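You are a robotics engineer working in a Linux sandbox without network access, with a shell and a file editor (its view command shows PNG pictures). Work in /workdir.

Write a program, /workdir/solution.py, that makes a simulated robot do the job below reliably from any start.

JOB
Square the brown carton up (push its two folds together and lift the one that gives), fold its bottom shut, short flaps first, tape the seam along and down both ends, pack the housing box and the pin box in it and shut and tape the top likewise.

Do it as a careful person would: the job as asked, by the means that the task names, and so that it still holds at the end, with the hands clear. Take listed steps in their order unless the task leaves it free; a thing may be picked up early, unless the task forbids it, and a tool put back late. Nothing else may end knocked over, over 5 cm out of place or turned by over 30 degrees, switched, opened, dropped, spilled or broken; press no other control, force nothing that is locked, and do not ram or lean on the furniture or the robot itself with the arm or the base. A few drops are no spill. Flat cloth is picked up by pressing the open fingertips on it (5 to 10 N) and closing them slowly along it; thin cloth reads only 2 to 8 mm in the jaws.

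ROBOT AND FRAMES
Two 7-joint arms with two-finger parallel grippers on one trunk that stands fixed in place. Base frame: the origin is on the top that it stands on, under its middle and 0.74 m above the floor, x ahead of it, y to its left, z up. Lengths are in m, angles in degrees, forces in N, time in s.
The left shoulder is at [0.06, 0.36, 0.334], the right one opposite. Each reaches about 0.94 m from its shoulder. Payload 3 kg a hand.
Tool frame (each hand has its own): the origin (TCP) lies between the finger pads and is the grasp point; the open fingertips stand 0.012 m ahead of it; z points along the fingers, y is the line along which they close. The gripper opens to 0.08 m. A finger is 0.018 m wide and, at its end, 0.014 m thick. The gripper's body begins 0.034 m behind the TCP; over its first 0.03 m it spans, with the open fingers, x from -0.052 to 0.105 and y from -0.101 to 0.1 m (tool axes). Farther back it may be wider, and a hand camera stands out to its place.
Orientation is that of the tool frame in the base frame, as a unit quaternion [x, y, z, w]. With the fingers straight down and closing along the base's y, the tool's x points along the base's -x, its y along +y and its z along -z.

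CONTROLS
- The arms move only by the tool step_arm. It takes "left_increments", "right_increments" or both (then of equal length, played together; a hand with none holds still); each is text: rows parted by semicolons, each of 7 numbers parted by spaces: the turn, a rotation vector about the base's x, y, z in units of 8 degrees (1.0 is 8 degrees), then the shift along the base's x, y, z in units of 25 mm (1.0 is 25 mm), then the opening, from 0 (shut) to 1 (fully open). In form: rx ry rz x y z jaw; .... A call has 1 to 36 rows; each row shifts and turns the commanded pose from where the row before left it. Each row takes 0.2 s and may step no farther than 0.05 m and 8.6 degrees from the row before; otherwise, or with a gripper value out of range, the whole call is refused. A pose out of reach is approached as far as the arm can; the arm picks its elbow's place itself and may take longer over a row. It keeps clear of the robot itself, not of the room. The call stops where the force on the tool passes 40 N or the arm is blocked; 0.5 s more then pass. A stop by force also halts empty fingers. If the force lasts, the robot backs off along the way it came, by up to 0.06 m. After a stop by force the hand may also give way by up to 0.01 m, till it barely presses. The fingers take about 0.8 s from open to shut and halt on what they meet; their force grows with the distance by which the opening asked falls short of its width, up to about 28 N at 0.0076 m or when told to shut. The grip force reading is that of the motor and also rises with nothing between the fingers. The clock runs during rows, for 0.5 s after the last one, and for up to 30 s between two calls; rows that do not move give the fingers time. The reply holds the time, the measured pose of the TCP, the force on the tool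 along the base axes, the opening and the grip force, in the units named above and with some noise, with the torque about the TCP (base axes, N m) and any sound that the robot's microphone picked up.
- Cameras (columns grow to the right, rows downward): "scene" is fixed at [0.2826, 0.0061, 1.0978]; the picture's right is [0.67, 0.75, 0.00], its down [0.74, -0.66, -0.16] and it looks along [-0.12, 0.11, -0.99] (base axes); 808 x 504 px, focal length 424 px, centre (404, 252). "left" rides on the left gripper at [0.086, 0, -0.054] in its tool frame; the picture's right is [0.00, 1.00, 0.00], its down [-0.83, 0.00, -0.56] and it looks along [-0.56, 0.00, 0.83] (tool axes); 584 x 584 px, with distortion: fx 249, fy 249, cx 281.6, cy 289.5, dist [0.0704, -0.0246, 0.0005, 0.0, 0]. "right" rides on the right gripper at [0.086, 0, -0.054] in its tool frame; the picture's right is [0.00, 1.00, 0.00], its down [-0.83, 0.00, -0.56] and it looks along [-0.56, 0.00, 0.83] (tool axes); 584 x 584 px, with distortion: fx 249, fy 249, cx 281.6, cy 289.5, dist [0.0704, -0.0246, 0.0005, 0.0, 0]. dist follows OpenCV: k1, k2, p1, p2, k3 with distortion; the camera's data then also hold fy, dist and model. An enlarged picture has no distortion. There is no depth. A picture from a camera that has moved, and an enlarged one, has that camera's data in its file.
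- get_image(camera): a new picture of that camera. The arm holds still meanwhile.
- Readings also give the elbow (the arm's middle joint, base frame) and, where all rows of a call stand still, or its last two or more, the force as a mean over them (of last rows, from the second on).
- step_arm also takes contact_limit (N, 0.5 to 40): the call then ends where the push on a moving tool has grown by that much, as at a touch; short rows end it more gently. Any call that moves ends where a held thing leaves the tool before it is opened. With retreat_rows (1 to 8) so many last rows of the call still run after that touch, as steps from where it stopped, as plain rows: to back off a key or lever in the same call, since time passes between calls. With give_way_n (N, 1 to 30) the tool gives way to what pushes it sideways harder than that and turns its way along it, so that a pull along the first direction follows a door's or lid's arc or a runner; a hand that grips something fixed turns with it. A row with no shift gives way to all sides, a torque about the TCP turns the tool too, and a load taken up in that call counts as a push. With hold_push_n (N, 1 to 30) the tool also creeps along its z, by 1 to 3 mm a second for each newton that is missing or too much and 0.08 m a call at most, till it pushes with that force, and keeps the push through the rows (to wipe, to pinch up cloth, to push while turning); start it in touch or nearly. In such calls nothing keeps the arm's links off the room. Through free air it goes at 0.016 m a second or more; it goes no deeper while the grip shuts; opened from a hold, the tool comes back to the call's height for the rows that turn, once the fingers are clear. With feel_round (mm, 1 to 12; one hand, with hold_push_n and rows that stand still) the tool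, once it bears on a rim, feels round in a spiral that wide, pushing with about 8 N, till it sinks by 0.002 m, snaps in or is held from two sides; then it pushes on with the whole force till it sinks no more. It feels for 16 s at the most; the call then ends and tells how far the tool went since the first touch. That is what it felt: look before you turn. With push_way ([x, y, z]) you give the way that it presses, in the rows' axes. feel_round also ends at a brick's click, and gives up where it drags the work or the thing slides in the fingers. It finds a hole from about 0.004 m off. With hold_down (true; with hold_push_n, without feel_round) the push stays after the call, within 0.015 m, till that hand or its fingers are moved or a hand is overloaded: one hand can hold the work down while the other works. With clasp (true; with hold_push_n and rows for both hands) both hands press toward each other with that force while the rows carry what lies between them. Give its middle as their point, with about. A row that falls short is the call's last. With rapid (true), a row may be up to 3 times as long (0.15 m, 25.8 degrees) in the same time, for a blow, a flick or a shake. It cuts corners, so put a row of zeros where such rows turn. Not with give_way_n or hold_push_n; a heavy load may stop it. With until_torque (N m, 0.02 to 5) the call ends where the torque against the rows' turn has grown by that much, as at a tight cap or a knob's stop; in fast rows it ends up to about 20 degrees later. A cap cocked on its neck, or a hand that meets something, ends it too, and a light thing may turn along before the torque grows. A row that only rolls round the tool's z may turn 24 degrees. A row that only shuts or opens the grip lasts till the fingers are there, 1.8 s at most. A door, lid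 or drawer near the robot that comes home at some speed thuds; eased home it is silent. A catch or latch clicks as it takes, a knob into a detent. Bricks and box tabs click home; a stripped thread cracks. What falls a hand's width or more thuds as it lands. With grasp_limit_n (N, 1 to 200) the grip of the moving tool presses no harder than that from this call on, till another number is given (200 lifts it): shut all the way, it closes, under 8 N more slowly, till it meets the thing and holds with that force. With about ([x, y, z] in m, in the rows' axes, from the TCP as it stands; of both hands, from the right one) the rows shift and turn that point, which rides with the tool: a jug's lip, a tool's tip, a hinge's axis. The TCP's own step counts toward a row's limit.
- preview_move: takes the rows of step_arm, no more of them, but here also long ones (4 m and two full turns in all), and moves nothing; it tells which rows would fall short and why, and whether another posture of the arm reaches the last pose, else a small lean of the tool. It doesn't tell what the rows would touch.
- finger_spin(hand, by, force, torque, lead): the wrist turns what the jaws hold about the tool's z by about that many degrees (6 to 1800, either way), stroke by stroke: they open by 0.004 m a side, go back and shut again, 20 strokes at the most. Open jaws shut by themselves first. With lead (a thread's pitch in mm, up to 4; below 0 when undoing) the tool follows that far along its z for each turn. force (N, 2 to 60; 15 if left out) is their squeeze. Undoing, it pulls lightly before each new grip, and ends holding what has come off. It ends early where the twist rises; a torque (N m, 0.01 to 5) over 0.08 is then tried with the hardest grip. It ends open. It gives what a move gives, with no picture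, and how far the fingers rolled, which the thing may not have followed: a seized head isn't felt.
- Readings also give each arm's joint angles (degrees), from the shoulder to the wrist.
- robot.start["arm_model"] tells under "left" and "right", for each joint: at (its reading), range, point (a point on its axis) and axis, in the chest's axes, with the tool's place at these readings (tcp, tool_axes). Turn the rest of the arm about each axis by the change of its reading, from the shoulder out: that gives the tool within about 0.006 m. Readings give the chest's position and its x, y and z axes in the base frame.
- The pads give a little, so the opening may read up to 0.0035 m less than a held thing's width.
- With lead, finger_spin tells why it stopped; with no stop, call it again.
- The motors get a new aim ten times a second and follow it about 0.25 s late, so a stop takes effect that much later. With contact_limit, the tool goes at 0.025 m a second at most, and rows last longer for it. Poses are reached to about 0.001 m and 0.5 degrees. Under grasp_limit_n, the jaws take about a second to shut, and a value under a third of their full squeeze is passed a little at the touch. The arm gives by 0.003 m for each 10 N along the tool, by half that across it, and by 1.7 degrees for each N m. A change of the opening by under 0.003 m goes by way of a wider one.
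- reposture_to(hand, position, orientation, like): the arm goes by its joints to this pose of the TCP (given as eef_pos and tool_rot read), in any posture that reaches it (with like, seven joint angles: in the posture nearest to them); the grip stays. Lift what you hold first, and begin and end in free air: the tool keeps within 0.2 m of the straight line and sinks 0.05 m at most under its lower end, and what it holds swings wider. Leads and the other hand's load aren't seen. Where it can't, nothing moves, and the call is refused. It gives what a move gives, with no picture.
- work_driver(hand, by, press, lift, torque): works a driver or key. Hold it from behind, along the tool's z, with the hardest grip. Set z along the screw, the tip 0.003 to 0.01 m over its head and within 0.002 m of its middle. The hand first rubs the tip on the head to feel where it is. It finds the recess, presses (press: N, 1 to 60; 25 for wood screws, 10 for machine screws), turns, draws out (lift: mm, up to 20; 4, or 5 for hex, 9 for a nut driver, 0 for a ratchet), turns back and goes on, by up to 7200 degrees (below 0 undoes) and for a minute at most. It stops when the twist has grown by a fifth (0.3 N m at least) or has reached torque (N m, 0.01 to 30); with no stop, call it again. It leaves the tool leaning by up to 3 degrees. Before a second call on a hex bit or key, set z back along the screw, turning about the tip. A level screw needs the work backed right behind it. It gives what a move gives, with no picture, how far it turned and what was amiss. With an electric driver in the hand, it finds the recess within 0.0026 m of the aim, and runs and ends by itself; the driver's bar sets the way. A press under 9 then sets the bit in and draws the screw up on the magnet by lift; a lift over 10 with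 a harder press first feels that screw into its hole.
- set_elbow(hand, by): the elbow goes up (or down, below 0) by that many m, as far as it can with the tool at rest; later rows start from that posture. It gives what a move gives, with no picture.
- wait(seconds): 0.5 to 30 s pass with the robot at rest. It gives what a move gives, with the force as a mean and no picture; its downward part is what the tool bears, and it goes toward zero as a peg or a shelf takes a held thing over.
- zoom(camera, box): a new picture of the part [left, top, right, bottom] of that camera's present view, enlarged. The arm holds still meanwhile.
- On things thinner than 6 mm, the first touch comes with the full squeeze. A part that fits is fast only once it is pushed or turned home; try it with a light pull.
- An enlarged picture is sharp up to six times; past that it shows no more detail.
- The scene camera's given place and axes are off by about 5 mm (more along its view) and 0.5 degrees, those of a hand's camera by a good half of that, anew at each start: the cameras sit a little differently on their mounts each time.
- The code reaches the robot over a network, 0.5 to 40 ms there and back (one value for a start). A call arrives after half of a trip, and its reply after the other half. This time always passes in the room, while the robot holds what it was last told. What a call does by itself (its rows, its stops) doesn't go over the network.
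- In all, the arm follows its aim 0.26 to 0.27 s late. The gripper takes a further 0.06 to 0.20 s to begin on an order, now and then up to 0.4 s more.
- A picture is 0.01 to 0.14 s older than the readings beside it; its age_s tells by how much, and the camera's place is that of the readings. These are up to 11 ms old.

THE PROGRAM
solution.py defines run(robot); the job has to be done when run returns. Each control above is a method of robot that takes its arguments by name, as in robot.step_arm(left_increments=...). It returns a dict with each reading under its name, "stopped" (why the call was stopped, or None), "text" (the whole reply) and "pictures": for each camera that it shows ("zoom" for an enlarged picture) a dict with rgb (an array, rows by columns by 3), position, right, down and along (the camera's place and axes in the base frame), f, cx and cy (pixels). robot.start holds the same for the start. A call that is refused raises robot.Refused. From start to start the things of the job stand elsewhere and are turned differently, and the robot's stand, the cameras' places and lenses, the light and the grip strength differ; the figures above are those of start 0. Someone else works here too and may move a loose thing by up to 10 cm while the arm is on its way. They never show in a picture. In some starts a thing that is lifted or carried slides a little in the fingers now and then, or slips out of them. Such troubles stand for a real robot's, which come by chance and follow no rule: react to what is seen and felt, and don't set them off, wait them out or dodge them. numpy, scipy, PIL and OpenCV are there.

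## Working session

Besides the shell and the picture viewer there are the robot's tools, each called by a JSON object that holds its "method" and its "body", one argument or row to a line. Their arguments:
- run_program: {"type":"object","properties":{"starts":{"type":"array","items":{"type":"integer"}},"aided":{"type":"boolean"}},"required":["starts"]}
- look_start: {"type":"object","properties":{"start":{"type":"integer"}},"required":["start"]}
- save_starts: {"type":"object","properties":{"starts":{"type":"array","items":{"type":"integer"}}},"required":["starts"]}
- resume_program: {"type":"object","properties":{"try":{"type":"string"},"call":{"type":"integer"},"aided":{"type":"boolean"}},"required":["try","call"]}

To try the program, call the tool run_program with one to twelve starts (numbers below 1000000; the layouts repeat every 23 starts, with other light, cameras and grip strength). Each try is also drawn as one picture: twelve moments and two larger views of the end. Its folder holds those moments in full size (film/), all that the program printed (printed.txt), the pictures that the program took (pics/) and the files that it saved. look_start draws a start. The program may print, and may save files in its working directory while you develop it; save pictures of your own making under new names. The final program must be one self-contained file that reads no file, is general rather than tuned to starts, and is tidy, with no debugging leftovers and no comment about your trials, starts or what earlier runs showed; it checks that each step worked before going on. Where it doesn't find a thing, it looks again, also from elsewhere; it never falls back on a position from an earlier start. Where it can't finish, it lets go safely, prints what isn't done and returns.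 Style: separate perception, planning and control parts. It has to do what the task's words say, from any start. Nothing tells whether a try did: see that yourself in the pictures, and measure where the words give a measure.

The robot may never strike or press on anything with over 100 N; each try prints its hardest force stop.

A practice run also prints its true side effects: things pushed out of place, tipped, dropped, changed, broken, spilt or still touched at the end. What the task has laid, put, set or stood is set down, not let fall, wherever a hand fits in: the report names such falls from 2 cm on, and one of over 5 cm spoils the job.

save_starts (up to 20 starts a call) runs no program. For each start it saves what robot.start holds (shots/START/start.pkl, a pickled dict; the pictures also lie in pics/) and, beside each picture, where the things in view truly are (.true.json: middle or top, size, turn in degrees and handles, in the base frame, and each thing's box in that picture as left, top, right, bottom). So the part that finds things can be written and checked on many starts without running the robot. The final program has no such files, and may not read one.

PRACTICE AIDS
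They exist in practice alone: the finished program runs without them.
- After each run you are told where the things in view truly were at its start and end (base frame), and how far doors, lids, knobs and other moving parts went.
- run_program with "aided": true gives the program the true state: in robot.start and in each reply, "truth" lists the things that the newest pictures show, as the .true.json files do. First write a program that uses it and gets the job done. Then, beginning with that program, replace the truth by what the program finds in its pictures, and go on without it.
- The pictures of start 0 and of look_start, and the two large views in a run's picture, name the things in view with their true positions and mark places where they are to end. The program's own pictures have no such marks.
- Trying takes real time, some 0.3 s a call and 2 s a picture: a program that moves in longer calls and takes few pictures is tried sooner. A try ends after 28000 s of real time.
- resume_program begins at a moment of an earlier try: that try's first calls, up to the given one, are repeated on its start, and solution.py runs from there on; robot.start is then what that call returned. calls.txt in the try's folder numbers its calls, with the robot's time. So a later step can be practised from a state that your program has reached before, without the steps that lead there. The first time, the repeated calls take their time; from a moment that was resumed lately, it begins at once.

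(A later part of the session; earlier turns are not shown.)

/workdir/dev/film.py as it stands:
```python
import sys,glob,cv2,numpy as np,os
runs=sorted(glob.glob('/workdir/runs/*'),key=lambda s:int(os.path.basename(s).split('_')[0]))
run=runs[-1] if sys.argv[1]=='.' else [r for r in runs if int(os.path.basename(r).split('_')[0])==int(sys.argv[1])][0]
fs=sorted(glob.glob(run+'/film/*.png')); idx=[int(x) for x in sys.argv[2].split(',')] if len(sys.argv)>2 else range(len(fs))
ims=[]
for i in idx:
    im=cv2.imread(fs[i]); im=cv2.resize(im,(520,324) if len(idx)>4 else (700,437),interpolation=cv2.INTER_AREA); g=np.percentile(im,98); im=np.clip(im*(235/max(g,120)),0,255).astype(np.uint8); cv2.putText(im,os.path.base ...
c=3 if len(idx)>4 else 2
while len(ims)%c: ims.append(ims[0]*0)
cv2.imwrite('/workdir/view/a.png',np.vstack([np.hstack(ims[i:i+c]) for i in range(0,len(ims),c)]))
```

```bash
cd /workdir; head -12 runs/033_start0/printed.txt | cut -c1-300; python dev/film.py 33 8,9,10,11
```

```text
pick right 0 -0.01 [ 2.1 -0.   3.3  1.5] [-37, -24, 107, 111, 26, 64, 57] [-48, -34, 121, 119, 39, 49, 48]
  refused right [-26. -23.  52. 118.  11.  67.  20.] [-37. -24. 107. 111.  26.  64.  57.] {'base': 0.099, 'post': 0.077, 'self': 0.277, 'fold': 0.129, 'table': 0.269, 'other': 0.006} z [0.45 0.44 0.43 0.42 0.41 0.39 0.38 0.36 0.35 0.33 0.32 0.31] [0.1976 0.2111 0.3051]
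  refused right [-31. -23.  79. 115.  17.  65.  40.] [-37. -24. 107. 111.  26.  64.  57.] {'base': 0.099, 'post': 0.077, 'self': 0.284, 'fold': 0.131, 'table': 0.269, 'other': 0.006} z [0.39 0.38 0.37 0.37 0.36 0.35 0.34 0.34 0.33 0.32 0.31 0.31] [0.1976 0.2111 0.3051]
  refused right [-31. -23.  79. 115.  17.  65.  40.] [-37. -24. 107. 111.  26.  64.  57.] {'base': 0.099, 'post': 0.077, 'self': 0.284, 'fold': 0.131, 'table': 0.269, 'other': 0.006} z [0.39 0.38 0.37 0.37 0.36 0.35 0.34 0.34 0.33 0.32 0.31 0.31] [0.1976 0.2111 0.3051]
  refused right [-31. -23.  79. 115.  17.  65.  40.] [-37. -24. 107. 111.  26.  64.  57.] {'base': 0.099, 'post': 0.077, 'self': 0.284, 'fold': 0.131, 'table': 0.269, 'other': 0.006} z [0.39 0.38 0.37 0.37 0.36 0.35 0.34 0.34 0.33 0.32 0.31 0.31] [0.1976 0.2111 0.3051]
  refused right [-31. -23.  79. 115.  17.  65.  40.] [-37. -24. 107. 111.  26.  64.  57.] {'base': 0.099, 'post': 0.077, 'self': 0.284, 'fold': 0.131, 'table': 0.269, 'other': 0.006} z [0.39 0.38 0.37 0.37 0.36 0.35 0.34 0.34 0.33 0.32 0.31 0.31] [0.1976 0.2111 0.3051]
[7] 135 l F[-0.3  0.2  0.6] e[ 0. -0.  0.] q[-52, -15, -2, 110, -1, 80, -20] r F[-0.5 -1.1  6. ] e[0. 0. 0.] q[-37, -29, 104, 113, 28, 64, 52] stopped in row 11 (right hand): the force on the tool passed
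[8]  r p [0.228  0.1923 0.2838] F [0.1 2.  7.4] T [-0.04, -0.06, 0.03] o 0.0172 6.0 q [-37, -29, 103, 114, 28, 63, 52]  
     :93.0[0.24, 0.084, 0.136] backF:-1.3[0.066, 0.083, 0.23] frontF:0.3[0.241, 0.084, 0.23] leftF:89.7[0.159, 0.005, 0.183] leftW:87.7[0.159, -0.038, 0.136] rightF:57.6[0.149, 0.169, 0.206]
     :93.0[0.241, 0.088, 0.136] backF:-1.3[0.066, 0.085, 0.23] frontF:0.1[0.241, 0.088, 0.23] leftF:89.7[0.16, 0.008, 0.183] leftW:87.7[0.161, -0.035, 0.136] rightF:57.6[0.148, 0.172, 0.206]
pick right 0 0.93 [1.6 0.9 3.1 1.4] [-32, 29, 126, 138, -26, 62, 17] [-28, 20, 106, 142, -26, 46, 5]
touch [0.0006 0.0001 0.0002]
```

View /workdir/view/a.png

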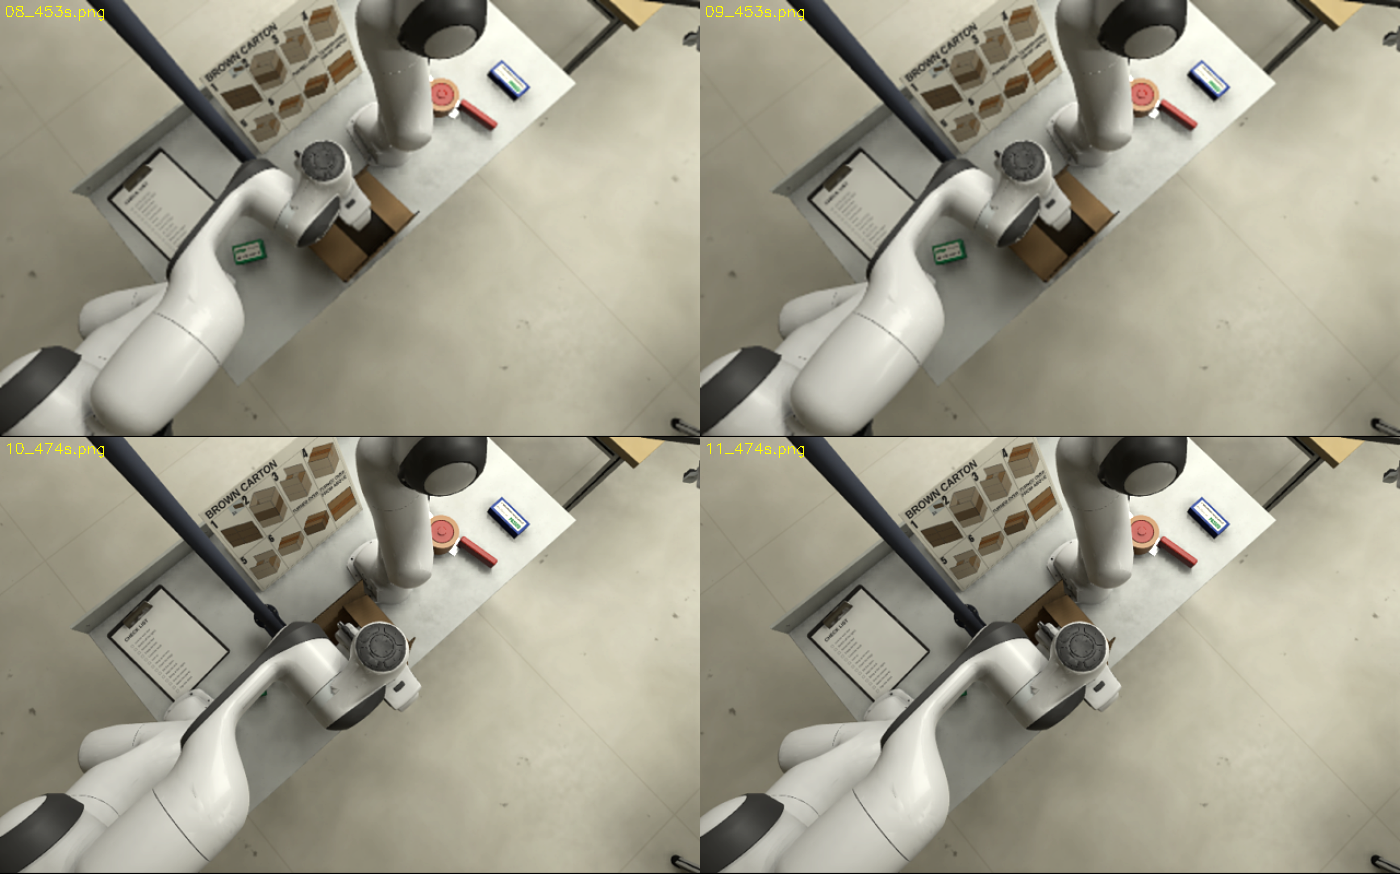

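```bash
cd /workdir; ls; ls runs | tail -20; wc -l dev/*.py
```

```text
dev
pics
runs
shots
solution.py
start0
view
014_start0
015_start0
016_start0
017_start0
018_start0
019_start0
020_start0
021_start0
022_start0
023_start0
024_start0
025_start0
026_start0
027_start0
028_start0
029_start0
030_start0
031_start0
032_start0
033_start0
  105 dev/cl.py
   10 dev/film.py
  186 dev/kin.py
  240 dev/lib.py
   14 dev/reach.py
   20 dev/sheet.py
   45 dev/sq.py
   20 dev/t.py
  640 total
```

```bash
cd /workdir; cat dev/lib.py; cat dev/cl.py; cat dev/sq.py
```

```text
import numpy as np, cv2, json, pickle
from scipy.spatial.transform import Rotation as Rot
np.set_printoptions(precision=4, suppress=True, linewidth=160)
A = lambda *v: np.array(v, float)
def unit(v): v=np.asarray(v,float); return v/np.linalg.norm(v)
def rot(axis, deg): return Rot.from_rotvec(unit(axis)*np.radians(deg)).as_matrix()
X,Y,Z=np.eye(3)
DOWN=np.diag([-1.,1,-1])
def down(yaw): return rot(Z,yaw)@DOWN
def frame(z, x):
    z=unit(z); x=np.asarray(x,float); x=unit(x-z*(x@z)); return np.column_stack([x,np.cross(z,x),z])
def rv(R): return Rot.from_matrix(R).as_rotvec()
def skew(a): return np.array([[0,-a[2],a[1]],[a[2],0,-a[0]],[-a[1],a[0],0]])
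class Kin:
    def __init__(s, m, chest=(0,0,0.334)):
        s.at=np.array(m['at']); s.rng=np.array(m['range']); s.p=np.array(m['point'])+chest
        s.a=np.array([unit(a) for a in m['axis']]); s.tcp=np.array(m['tcp'])+chest
        s.R=Rot.from_matrix(np.array(m['tool_axes']).T).as_matrix()
        s.K=[skew(a) for a in s.a]; s.K2=[k@k for k in s.K]
    def fk(s,q,full=False):
        R=np.eye(3); t=np.zeros(3); P=np.empty((7,3)); Ax=np.empty((7,3)); d=np.radians(np.asarray(q)-s.at)
        for i in range(7):
            P[i]=R@s.p[i]+t; Ax[i]=R@s.a[i]
            Ri=np.eye(3)+np.sin(d[i])*s.K[i]+(1-np.cos(d[i]))*s.K2[i]
            R=R@Ri; t=P[i]-R@s.p[i]
        p=R@s.tcp+t
        return (p,R@s.R,P,Ax) if full else (p,R@s.R)
    def ik(s,p,R,q0,margin=3,it=60,centre=0.0):
        q=np.array(q0,float); lo,hi=s.rng[:,0]+margin,s.rng[:,1]-margin
        for k in range(it):
            pc,Rc,P,Ax=s.fk(q,True)
            e=np.r_[p-pc,0.3*rv(R@Rc.T)]
            n=np.linalg.norm(e)
            if n<2e-4 and (centre==0 or k>it//2): return q
            if n>0.1: e*=0.1/n
            J=np.vstack([np.cross(Ax,pc-P).T,0.3*Ax.T])
            free=np.ones(7)
            for _ in range(2):
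                Jf=J*free
                Ji=Jf.T@np.linalg.inv(Jf@Jf.T+1e-4*np.eye(6))
                dq=Ji@e
                if centre and k<=it//2:
                    u=(q-(lo+hi)/2)/((hi-lo)/2)
                    dq+=(np.eye(7)-Ji@Jf)@(-centre*u**5*free)
                bad=((q<=lo)&(dq<0))|((q>=hi)&(dq>0))
                if not bad.any(): break
                free[bad]=0
            q=np.clip(q+np.degrees(dq),lo,hi)
        return None
    def margin(s,q): return np.min(np.minimum(q-s.rng[:,0],s.rng[:,1]-q))
    def solve(s,p,R,q0=None,n=12,seed=0):
        rg=np.random.default_rng(seed); out=[]
        for k in range(n):
            q=q0 if (k==0 and q0 is not None) else np.r_[rg.uniform(-150,150),rg.uniform(-60,60),rg.uniform(-60,60),rg.uniform(80,160),rg.uniform(-90,90),rg.uniform(10,120),rg.uniform(-180,100)]
            q=s.ik(p,R,q,centre=0.3)
            if q is not None: out.append(q)
        return out
def model():
    d=pickle.load(open('/workdir/shots/0/start.pkl','rb'))
    return {h:Kin(d['arm_model'][h]) for h in ('left','right')}
class Bot:
    def __init__(s,robot):
        s.r=robot; s.s=dict(robot.start); s.k=model(); s.n=0
        s.jaw={h:min(1,s.s[h+'_opening']/0.08) if s.s[h+'_grasp_force']<3 else 0 for h in ('left','right')}
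    def up(s,r):
        s.s.update(r); s.n+=1; return r
    def p(s,h): return np.array(s.s[h+'_eef_pos'])
    def R(s,h): return Rot.from_quat(s.s[h+'_tool_rot']).as_matrix()
    def q(s,h): return np.array(s.s[h+'_joint angles'])
    def F(s,h): return np.array(s.s[h+'_contact_force'])
    def show(s,h,tag=''):
        print(f"[{s.n}] {tag} {h[0]} p",s.p(h),'F',s.F(h),'T',s.s[h+'_wrist_torque'],'o',s.s[h+'_opening'],s.s[h+'_grasp_force'],'q',np.round(s.q(h)).astype(int).tolist(),(s.s.get('stopped') or '')[:70], [l for l in s.s['text'].split('\n') if not any(l.startswith(k) for k in ('time_s','left','right','chest','stop'))] or '')
    def truth(s,*keys):
        for t in s.s.get('truth',[]):
            if not keys or any(k in t['name'] for k in keys):
                print('   ',t['name'].replace('brown carton','C'),{k:v for k,v in t.items() if k in('centre','top','yaw','tilt','now')})
    def rows(s,h,poses,v=0.03,w=7.):
        """poses: list of (p,R,jaw); returns list per segment of row counts and a sampler"""
    def go(s,left=None,right=None,v=0.03,w=6.,settle=1,**kw):
        """left/right: list of waypoints (p,R[,jaw]) ; played together"""
        W={h:x for h,x in (('left',left),('right',right)) if x is not None}
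        for h in W:
            if isinstance(W[h],tuple): W[h]=[W[h]]
        cur={h:(s.p(h),s.R(h),s.jaw[h]) for h in W}; rows={h:[] for h in W}
        for i in range(max(len(x) for x in W.values())):
            nx={}
            for h in W:
                t=W[h][i] if i<len(W[h]) else cur[h]
                nx[h]=(cur[h][0] if t[0] is None else np.asarray(t[0],float),cur[h][1] if t[1] is None else t[1],t[2] if len(t)>2 and t[2] is not None else cur[h][2])
            n=max(1,*[int(np.ceil(max(np.linalg.norm(nx[h][0]-cur[h][0])/v,np.degrees(np.linalg.norm(rv(nx[h][1]@cur[h][1].T)))/w)-1e-6)) for h in W])
            for h in W:
                r=np.r_[np.degrees(rv(nx[h][1]@cur[h][1].T))/8/n,(nx[h][0]-cur[h][0])/0.025/n,nx[h][2]]
                rows[h]+=[r]*n
            cur=nx
        for h in W:
            rows[h]+=[np.r_[np.zeros(6),cur[h][2]]]*settle; s.jaw[h]=cur[h][2]
        N=len(next(iter(rows.values())))
        for a in range(0,N,36):
            r=s.up(s.r.step_arm(**{h+'_increments':'; '.join(' '.join(f'{x:.5f}' for x in row) for row in rows[h][a:a+36]) for h in W},**kw))
            if r['stopped']: break
        return r
    def mv(s,h,p=None,R=None,jaw=None,**kw): return s.go(**{h:[(p,R,jaw)]},**kw)
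    def rel(s,h,d,jaw=None,**kw): return s.mv(h,s.p(h)+d,None,jaw,**kw)
    def post(s,h,p,R,like=None):
        kw={} if like is None else dict(like=[float(x) for x in like])
        return s.up(s.r.reposture_to(hand=h,position=[float(x) for x in p],orientation=Rot.from_matrix(R).as_quat().tolist(),**kw))
    def img(s,c):
        r=s.r.get_image(camera=c); s.n+=1
        if 'truth' in r: s.s['truth']=r['truth']
        return r['pictures'][c]
    def zoom(s,c,box):
        r=s.r.zoom(camera=c,box=[int(x) for x in box]); s.n+=1
        if 'truth' in r: s.s['truth']=r['truth']
        return r['pictures']['zoom']
    def wait(s,t): return s.up(s.r.wait(seconds=t))
CAM=A(0.086,0,-0.054); CAMZ=unit([-0.56,0,0.83])
def look_pose(eye,target,xdir):
    """tool pose whose camera sits at eye and looks at target, with tool x roughly along xdir"""
    Rc=frame(np.asarray(target)-eye,xdir); R=Rc@frame(CAMZ,X).T
    return np.asarray(eye)-R@CAM,R
def project(c,P):
    P=np.atleast_2d(P)-np.asarray(c['position']); z=P@c['along']; x=P@c['right']/z; y=P@c['down']/z
    if 'dist' in c:
        k1,k2,p1,p2,k3=c['dist']; r2=x*x+y*y; g=1+k1*r2+k2*r2**2+k3*r2**3
        x,y=x*g+2*p1*x*y+p2*(r2+2*x*x),y*g+p1*(r2+2*y*y)+2*p2*x*y
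    return np.c_[c['cx']+c['f']*x,c['cy']+c.get('fy',c['f'])*y]
def rays(c,uv):
    uv=np.atleast_2d(np.asarray(uv,float)); K=np.array([[c['f'],0,c['cx']],[0,c.get('fy',c['f']),c['cy']],[0,0,1]])
    n=cv2.undistortPoints(uv[:,None],K,np.asarray(c.get('dist',np.zeros(5)),float))[:,0]
    return n[:,:1]*np.asarray(c['right'])+n[:,1:]*np.asarray(c['down'])+np.asarray(c['along'])
def on_z(c,uv,z):
    d=rays(c,uv); o=np.asarray(c['position']); return o+d*((z-o[2])/d[:,2])[:,None]
def load(path):
    c=json.load(open(path[:-4]+'.json')); c={k:np.array(v) if isinstance(v,list) else v for k,v in c.items()}
    c['rgb']=cv2.imread(path)[:,:,::-1].copy(); return c
def ortho(c,x0,x1,y0,y1,z,res=0.001):
    """top view: up=+x, left=+y"""
    xs=np.arange(x1,x0,-res); ys=np.arange(y1,y0,-res); Xg,Yg=np.meshgrid(xs,ys,indexing='ij')
    uv=project(c,np.c_[Xg.ravel(),Yg.ravel(),np.full(Xg.size,z)]).reshape(*Xg.shape,2).astype(np.float32)
    return cv2.remap(c['rgb'],uv[...,0],uv[...,1],cv2.INTER_LINEAR)
def zoom_at(b,cam,c,P,size):
    uv=project(c,P)[0]; h=c['f']*size/2/((np.asarray(P)-c['position'])@c['along'])
    H,W=c['rgb'].shape[:2]; h=max(h,30)
    return b.zoom(cam,[max(0,uv[0]-h),max(0,uv[1]-h),min(W,uv[0]+h),min(H,uv[1]+h)])
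def best_q(b,h,p,R):
    k=b.k[h]; q0=b.q(h); qs=k.solve(p,R,q0)
    if not qs: return None
    return min(qs,key=lambda q:np.abs(q-q0).max()+0.2*np.abs(q-q0).sum()-3*min(k.margin(q),20))
def jump(b,h,p,R):
    q=best_q(b,h,p,R); print('like',None if q is None else q.round())
    try: b.post(h,p,R,q); b.show(h)
    except b.r.Refused as e: print('refused',e)
import kin
OTHER={'left':'right','right':'left'}
def begin(b,h,way,boxes=(),verbose=True):
    """reposture to way[0] in the posture best for the way"""
    q,r,path=kin.best_start(h,way,near=b.q(h),other=b.q(OTHER[h]),boxes=boxes)
    if verbose: print('begin',h,None if q is None else q.round(),round(r,2),None if q is None else path[-1].round())
    joint_move(b,h,q,boxes); return path
HELD={'left':None,'right':None}
GUN_HELD=A([0.08,0,0,0.022],[0.04,0,0,0.022],[-0.082,0.026,0,0.06],[-0.14,-0.015,0,0.03],[-0.1865,-0.034,0,0.03])
def joint_move(b,h,q,boxes=()):
  for seed in range(5):
    way=kin.plan(h,b.q(h),q,other=b.q(OTHER[h]),boxes=boxes,held=HELD[h],other_held=HELD[OTHER[h]],seed=seed,want=0.03+0.005*seed)
    if way is None: print('  no plan'); continue
    if len(way)>1: print('  via',len(way)-1)
    try:
      for w in way:
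        q0=b.q(h); n=int(np.ceil(np.abs(w-q0).max()/(60 if seed==0 else 30)))
        for i in range(1,n+1):
            qi=q0+(w-q0)*i/n; b.post(h,*kin.fk(h,qi),like=qi)
            if b.s['stopped'] or np.abs(b.q(h)-qi).max()>12: print('  joint_move off',qi.round()); b.show(h)
      return
    except b.r.Refused as e:
        P=b.q(h)+(qi-b.q(h))*np.linspace(0,1,12)[:,None]; p=kin.fk(h,P)[0]
        print('  refused',h,b.q(h).round(),qi.round(),{k:round(float(v.min()),3) for k,v in kin.clearance(h,P,other=b.q(OTHER[h]),parts=True).items()},'z',p[:,2].round(2),p[-1])
PARK=A(-20,-25,0,125,0,70,-20)
def park(b,h): joint_move(b,h,PARK)
def ang(b,cam='scene',pos=False):
    b.img(cam); o=[]
    for t in b.s['truth']:
        if 'carton' in t['name'] and 'inside' not in t['name']:
            n=''.join(w[0] if w not in('bottom','back') else {'bottom':'B','back':'k'}[w] for w in t['name'].split()[2:]) or 'C'
            o.append(f"{n}:{t['now']}"+(str(t['centre']) if pos else '') if 'now' in t else f"{n}:{t['centre']},{t['yaw']},{t['tilt']}")
    print('    ',' '.join(sorted(o)))
def gun_axes(t,n,th):
    c,s=np.cos(np.radians(th)),np.sin(np.radians(th)); x=-t*c-n*s; y=-t*s+n*c
    return np.column_stack([x,y,np.cross(x,y)])
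T_GUN=np.diag([-1.,1,-1]); ROLLER_T=A(-0.1865,-0.034,0)
def gun_tool(c,t,n,th):
    R=gun_axes(t,n,th)@T_GUN; return c-R@ROLLER_T,R
def aim(b,h,target,eyes,boxes=(),others=None):
    cand=[]; others=[b.q(OTHER[h])] if others is None else others
    for eye in np.atleast_2d(eyes):
      for a in range(0,360,30):
        d=unit(np.asarray(target)-eye); x0=unit(np.cross(d,Z if abs(d[2])<0.95 else X)); p,R=look_pose(eye,target,rot(d,a)@x0)
        qs=kin.ik(h,p,R,kin.Q7[::3],6)
        if len(qs):
            g=np.min([kin.free_gap(h,qs,other=o,boxes=boxes,other_held=HELD[OTHER[h]]) for o in others],axis=0)
            sc=np.minimum(g,0.04)/0.04-0.002*np.abs(qs-b.q(h)).sum(1)
            if g[sc.argmax()]>0.005: cand.append((sc.max(),qs[sc.argmax()],eye,g[sc.argmax()]))
    for c in sorted(cand,key=lambda c:-c[0])[:6]:
        if kin.plan(h,b.q(h),c[1],other=b.q(OTHER[h]),boxes=boxes,held=HELD[h],other_held=HELD[OTHER[h]]) is not None:
            print('aim',c[2],round(c[3],3),c[1].round()); joint_move(b,h,c[1],boxes); return
    print('aim failed')
def snap(b,h,P,size):
    if 'cam'+h not in b.s or np.abs(b.s['cam'+h][0]-b.q(h)).max()>0.5: b.s['cam'+h]=(b.q(h),b.img(h))
    return zoom_at(b,h,b.s['cam'+h][1],P,size)
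class Duo:
    """tracks the commanded poses"""
    def __init__(s,b): s.b=b; s.sync()
    def sync(s,hs=('left','right')):
        if not hasattr(s,'c'): s.c={}
        for h in hs: s.c[h]=(s.b.p(h),s.b.R(h))
    def go(s,left=None,right=None,v=0.02,w=5.,settle=1,**kw):
        b=s.b; W={h:([x] if isinstance(x,tuple) else x) for h,x in (('left',left),('right',right)) if x is not None}
        cur={h:(*s.c[h],b.jaw[h]) for h in W}; rows={h:[] for h in W}
        for i in range(max(len(x) for x in W.values())):
            nx={}
            for h in W:
                t=W[h][i] if i<len(W[h]) else cur[h]
                nx[h]=(cur[h][0] if t[0] is None else np.asarray(t[0],float),cur[h][1] if t[1] is None else t[1],t[2] if len(t)>2 and t[2] is not None else cur[h][2])
            n=max(1,*[int(np.ceil(max(np.linalg.norm(nx[h][0]-cur[h][0])/v,np.degrees(np.linalg.norm(rv(nx[h][1]@cur[h][1].T)))/w)-1e-6)) for h in W])
            for h in W: rows[h]+=[np.r_[np.degrees(rv(nx[h][1]@cur[h][1].T))/8/n,(nx[h][0]-cur[h][0])/0.025/n,nx[h][2]]]*n
            cur=nx
        for h in W: rows[h]+=[np.r_[np.zeros(6),cur[h][2]]]*settle; b.jaw[h]=cur[h][2]; s.c[h]=cur[h][:2]
        for a in range(0,len(rows[h]),36):
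            r=b.up(b.r.step_arm(**{h+'_increments':'; '.join(' '.join(f'{x:.5f}' for x in row) for row in rows[h][a:a+36]) for h in W},**kw))
            if r['stopped']: s.sync(W); break
        return r
    def mv(s,h,p=None,R=None,jaw=None,**kw): return s.go(**{h:(p,R,jaw)},**kw)
    def rel(s,h,d,jaw=None,**kw): return s.mv(h,s.c[h][0]+d,None,jaw,**kw)
    def begin(s,h,way,boxes=()):
        o=kin.judge(h,way,other=s.b.q(OTHER[h]),boxes=boxes); q0=s.b.q(h)
        o=sorted(o,key=lambda t:-min(t[0],0.6)+0.0003*np.abs(t[1][0]-q0).sum())
        print('begin',h,[(round(float(r),2),p[0].round().astype(int).tolist()) for r,p,_ in o[:1]])
        joint_move(s.b,h,o[0][1][0],boxes); s.sync([h]); return o[0][1]
    def brief(s,tag=''):
        b=s.b; print(f'[{b.n}]',tag,*[f"{h[0]} F{b.F(h).round(1)} e{((b.p(h)-s.c[h][0])*1000).round(0)} q{b.q(h).round().astype(int).tolist()}" for h in ('left','right')],(b.s.get('stopped') or '')[:60])
def up(w,d): return (w[0]+Z*d,)+tuple(w[1:])
from sq import *
LEAF=(A(0.345+0.07+0.02,0,0.132-0.01),rot(Y,28),A(0.022,0.6,0.15))
def clasp(P,w,t):
    """right hand. w: angle in xz (0=+x, 90=up) of the tool's -x; t>0 leans the wrist that way, t<0 towards the camera"""
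    d=A(co(w),0,si(w)); R=frame(Y*co(t)-d*si(t),-d)
    return P-R@A(-0.009*np.clip(t/8,-1,1),0,0.012),R
def mir(w): return kin.mirror('left',w[0],w[1])+tuple(w[2:])
def turn_way(c0,c1,psi,w0,ts,off,mid,n=8,half=0.124):
    """carton centre c0->c1 via mid, turning psi (+x -> +z positive). returns right-hand way and carton poses"""
    way=[];car=[]
    keys=[(c0,0,ts[0])]+[(mid[0]+(mid[1]-mid[0])*s,psi*s,ts[1]+(ts[2]-ts[1])*s) for s in np.linspace(0,1,n+1)]+[(c1,psi,ts[3])]
    for c,a,t in keys:
        Rc=rot(-Y,a); way.append(clasp(c+Rc@off-Y*half,w0+a,t)); car.append((c,Rc))
    return way,car
def score(way,car,hs,boxes,qs=None,step=4):
    poses=kin.interp(way,0.008,2.5); cp=kin.interp(car,1,1000)
    idx=[0]
    cs=[car[0]]
    for (a,b),(ca,cb) in zip(zip(way,way[1:]),zip(car,car[1:])):
        n=len(kin.interp([a,b],0.008,2.5))-1; r=rv(cb[1]@ca[1].T)
        cs+=[(ca[0]+(cb[0]-ca[0])*s,Rot.from_rotvec(r*s).as_matrix()@ca[1]) for s in np.arange(1,n+1)/n]
    cs=cs[::2]; Cc=np.array([c[0] for c in cs]); Rc=np.array([c[1] for c in cs])
    def extra(S):
        C,r=kin.spheres('right',S); d=np.abs(np.einsum('nmki,mij->nmkj',C[:,:,:18]-Cc[None,:,None],Rc))-hs
        g=(np.linalg.norm(np.maximum(d,0),axis=-1)+np.minimum(d.max(-1),0)-r[:18]).min((1,2))/0.02
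        hand=(C[:,:,18:,2]-r[18:]).min((1,2))/0.015
        return np.c_[g,hand]
    return kin.judge('right',way,step=step,qs=qs,extra=extra,boxes=boxes)
def search(f,x0,sig,lo,hi,it=300,seed=0,secs=100):
    import time; t0=time.time(); rg=np.random.default_rng(seed); x=np.array(x0,float); s=f(x)
    for i in range(it):
        y=np.clip(x+np.array(sig)*rg.normal(size=len(x))*(rg.uniform(size=len(x))<0.4)*rg.choice([0.3,1]),lo,hi); t=f(y)
        if t>=s: x,s=y,t
        if time.time()-t0>secs: break
    return x,s,i
def pivot(P,w,t,roll):
    """right hand, shut; the corner nearest to the wall (normal +y into the carton) sits at P"""
    d=A(co(w),0,si(w)); R=frame(Y*co(t)-d*si(t),-d)@rot(Z,roll); n=R.T@Y
    return P-R@A(0.009*np.clip(n[0]*20,-1,1),0.014*np.clip(n[1]*20,-1,1),0.012),R
BODY=np.array([[x,y,z] for x in(-.03,.03) for y in (-.1,.1) for z in (-.036,)]+[[-0.052,y,-0.04] for y in(-.02,.02)]+[[0.105,y,-0.036] for y in (-.02,.02)])
def tool_at(P,rho,k,t,o=0.0):
    """right hand, tool -x towards rho, wrist leaning t towards rho+90k; P = middle of the fingertips' face when untilted"""
    d=A(co(rho),0,si(rho)); R0=frame(Y,-d); e=A(co(rho+90*k),0,si(rho+90*k)); T=rot(np.cross(Y,-e),t) if t else np.eye(3)
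    edge=P+e*(0.009 if k%2==0 else 0.014+o/2)
    return edge+T@(P-Y*0.012-edge),T@R0
def turn2(c0,c1,psi,rho,k0,t0,k1,t1,off,v0,air,v1,o=0.0,half=0.124):
    keys=[(c0,0,k0,t0),(c0+Z*0.02,0,k0,t0),(v0[:3],0,k0,t0*v0[3]),(air,0,k0,0)]+[(air,psi*s,0,0) for s in (0.25,0.5,0.75,1)]+[(v1[:3],psi,k1,t1*v1[3]),(c1+Z*0.02,psi,k1,t1),(c1,psi,k1,t1)]
    way=[];car=[]
    for c,a,k,t in keys:
        Rc=rot(-Y,a); way.append(tool_at(c+Rc@off-Y*half,rho+a,k,t,o)); car.append((c,Rc))
    return way,car
def carton_gap(car,hs,boxes):
    g=9
    for (c0,R0),(c1,R1) in zip(car[1:-1],car[2:-1]):
        for s in (0,.33,.66,1):
            R=Rot.from_rotvec(rv(R1@R0.T)*s).as_matrix()@R0; box=(c0+(c1-c0)*s,R,hs)
            g=min(g,kin.box_gap(kin.POST[:,:3],kin.POST[:,3]-0.01,box).min())
            V=box[0]+(np.array([[a,0,b] for a in(-1,0,1) for b in(-1,0,1)])*hs)@R.T
            g=min(g,V[:,2].min())
            for b in boxes: g=min(g,kin.box_gap(V,0,b).min()+0.01)
    return g
def tip_pose(h,c,yaw,roll,t=26,w=0,gap=0.0,half=0.124):
    """shut fingertips on a short wall; the tool's axis meets the wall opposite c. roll 0 = camera up, positive = +x goes up"""
    e=A(co(w),0,si(w)); R=rot(np.cross(Y,-e),t)@frame(Y,Z)@rot(-Z,roll); n=R.T@Y
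    p=-Y*(half+gap)-R[:,2]*(0.012+(0.009*abs(n[0])+0.014*abs(n[1]))/n[2])
    p,R=kin.mirror(h,p,R); G=rot(Z,yaw); return c+G@p,G@R
def txt(b): return [l for l in b.s['text'].split('\n') if not any(l.startswith(k) for k in ('time_s','left','right','chest'))]
def on_flap(Hh,u,a,r,R,press=0.0):
    dd=u*si(a)+Z*co(a); n=-u*co(a)+Z*si(a); m=R.T@n
    return Hh+dd*r+n*(0.004+0.009*abs(m[0])+0.014*abs(m[1])-press)-R[:,2]*0.012,R
def carton(b,cam='scene'):
    b.img(cam); T={t['name'].replace('brown carton','').strip():t for t in b.s['truth'] if 'carton' in t['name']}
    return T
def pick(d,h,ways,boxes=(),go=True,near=0.0003):
    b=d.b; res=[]
    for i,w in enumerate(ways):
        for s,p,parts in kin.judge(h,w,other=b.q(OTHER[h]),step=4)[:12]: res.append((min(s,0.7)-near*np.abs(p[0]-b.q(h)).sum(),s,i,p,parts))
    res.sort(key=lambda r:-r[0]); _,s,i,p,parts=res[0]
    print('pick',h,i,round(s,2),parts.round(1),p[0].round().astype(int).tolist(),p[-1].round().astype(int).tolist())
    if go: joint_move(b,h,p[0],boxes); d.sync([h])
    return i
def tt(b,h):
    T=carton(b,h); print('    ',' '.join(f"{k}:{t.get('now',t.get('yaw'))}{t.get('centre',t.get('top'))}" for k,t in sorted(T.items()) if 'top' not in k and 'back w' not in k and 'inside' not in k and 'right w' not in k).replace(' bottom flap','F').replace(' wall','W'))
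    return T
def crease_way(Hh,u,R,o=0.07,r=0.062,depth=0.036):
    """inner finger (along u) presses the flap down at radius r; returns TCP way"""
    W=[]
    for a in range(40,91,10):
        e=Hh+(u*si(a)+Z*co(a))*r+(-u*co(a)+Z*si(a))*0.004; W.append((e-u*(o/2+0.014)+Z*0.012,R))
    r-=0.014
    for a in np.linspace(90,90+np.degrees(np.arcsin(depth/r)),5)[1:]:
        e=Hh+(u*si(a)+Z*co(a))*r+(-u*co(a)+Z*si(a))*0.004; W.append((e-u*(o/2)+Z*0.012,R))
    return W
AWAY=A(-55,-15,0,110,0,80,-20)
def edge_fold(d,h,Hh,u,R,last=90,report=None):
    b=d.b; top=Hh+Z*(0.086+0.012)-u*0.004
    d.mv(h,top+Z*0.006,R); d.mv(h,top-Z*0.006,v=0.001,contact_limit=2); p0=b.p(h); print('touch',(p0-top).round(4)); p0=top+Z*(p0-top)[2]
    W=[(p0+u*(0.086*si(a)+0.004*(1-co(a)))+Z*(0.086*(co(a)-1)+0.004*si(a)-0.0008*min(1,a/5)),R) for a in range(0,last+1,5)]
    for i in (range(0,len(W),3) if report else [0]):
        d.go(**{h:W[i:i+3] if report else W},v=0.004,settle=3); print(min(last,5*i+10),b.F(h))
        if report: tt(b,h)
    return W
def edge_way(Hh,u,R,last=90):
    top=Hh+Z*(0.086+0.012)-u*0.004
    return [(top+Z*0.03,R)]+[(top+u*0.086*si(a)-Z*0.086*(1-co(a)),R) for a in range(0,last+1,15)]
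from lib import *
def sq_pose(B,u,phi,psi,tA,tC,sq=0.0):
    """B: hinge on table (3-vector). returns (pA,RA),(pC,RC)"""
    c=lambda a:np.cos(np.radians(a)); s=lambda a:np.sin(np.radians(a))
    out=0.004+0.004*s(phi)
    Ac=B+0.24*(-u*c(psi)+Z*s(psi))+Z*0.006; Cc=B+0.17*(u*c(phi-psi)+Z*s(phi-psi))+Z*0.006
    d=unit(Cc-Ac); Ac=Ac-d*(out-sq); Cc=Cc+d*(out-sq)
    RA=frame(-Z*c(tA)+u*s(tA),-u); RC=frame(-Z*c(tC)-u*s(tC),u)
    return (Ac+RA@A(0.009,0,-0.004),RA),(Cc+RC@A(0.009,0,-0.004),RC)
def sched(phi):
    e=max(0,phi-36); psi=0.7*e; return psi,0.3*e,max(0,psi-36)
co=lambda a:np.cos(np.radians(a)); si=lambda a:np.sin(np.radians(a))
def handC(Ah,u,f,sq,tx=25,to=12,o=0.08,dz=0):
    """outer pad against fold C. Ah: hinge A on the table"""
    v=np.cross(u,Z); v=v if v[0]>0 else -v
    Rb=frame(-Z,-v); R=rot(np.cross(Z,u),to)@rot(np.cross(Z,v),tx)@Rb
    sg=np.sign(R[:,1]@u)
    C=Ah+u*(0.24+0.17*co(f)+0.004*si(f)-sq)+Z*(0.004+0.17*si(f)+dz)
    return C-R@A(0,sg*o/2,0.0095),R
def inner_tip(p,R,u,o=0.08): return p+R@A(0,-np.sign(R[:,1]@u)*(o/2+0.004),0.012)
def handA(Ah,u,f,sq):
    z=0.014+0.03*np.clip((f-55)/30,0,1); back=max(0.009,0.052+0.004/si(f)-(z+0.034-0.004)*co(f)/si(f)) if f>30 else 0.009
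    return Ah-u*(back-sq)+Z*z,frame(-Z,-u)
def walls(Ah,u,f):
    v=np.cross(u,Z); d=u*co(f)+Z*si(f); Rd=np.column_stack([d,v,np.cross(d,v)]); Ru=np.column_stack([u,v,np.cross(u,v)])
    return [(Ah+d*0.085,Rd,A(0.085,0.135,0.004)),(Ah+d*0.17+u*0.12+Z*0.004,Ru,A(0.12,0.135,0.004))]
def handC(Ah,u,f,sq,tx=30,to=0,dv=-0.02,dz=0):
    """back of the shut fingers against fold C"""
    v=np.cross(u,Z); v=v if v[0]>0 else -v
    R=rot(np.cross(Z,u),to)@rot(np.cross(Z,v),tx)@frame(-Z,-v); sg=np.sign(R[:,1]@u)
    C=Ah+v*dv+u*(0.24+0.17*co(f)+0.004*si(f)-sq)+Z*(0.006+0.17*si(f)+dz)
    return C-R@A(0,-sg*0.012,0.006),R
def handA(Ah,u,f,sq,tx=0,dv=0):
    v=np.cross(u,Z); v=v if v[0]>0 else -v
    z=0.014+0.012*si(tx)+0.03*np.clip((f-55)/30,0,1); back=max(0.009,0.052+0.004/si(f)-(z+0.034-0.004)*co(f)/si(f)) if f>30 else 0.009
    return Ah-u*(back-sq)+Z*z+v*dv,rot(np.cross(Z,v),tx)@frame(-Z,-u)
def handC(Ah,u,f,sq,tx=33,dv=0.01,dz=0,yw=80):
    """shut fingers against fold C, swinging round as it rises"""
    v=np.cross(u,Z); v=v if v[0]>0 else -v
    a=yw*np.clip((f-15)/65,0,1); w=v*co(a)-u*si(a)     # towards the wrist
    R=frame(-w*si(tx)-Z*co(tx),-w)
    C=Ah+v*dv+u*(0.24+0.17*co(f)+0.004*si(f)-sq)+Z*(0.006+0.17*si(f)+dz)
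    tip=C-R@A(0,0,0.004)
    side=0.012*co(a)+0.009/co(tx)*si(a)
    return tip+u*side,R
```

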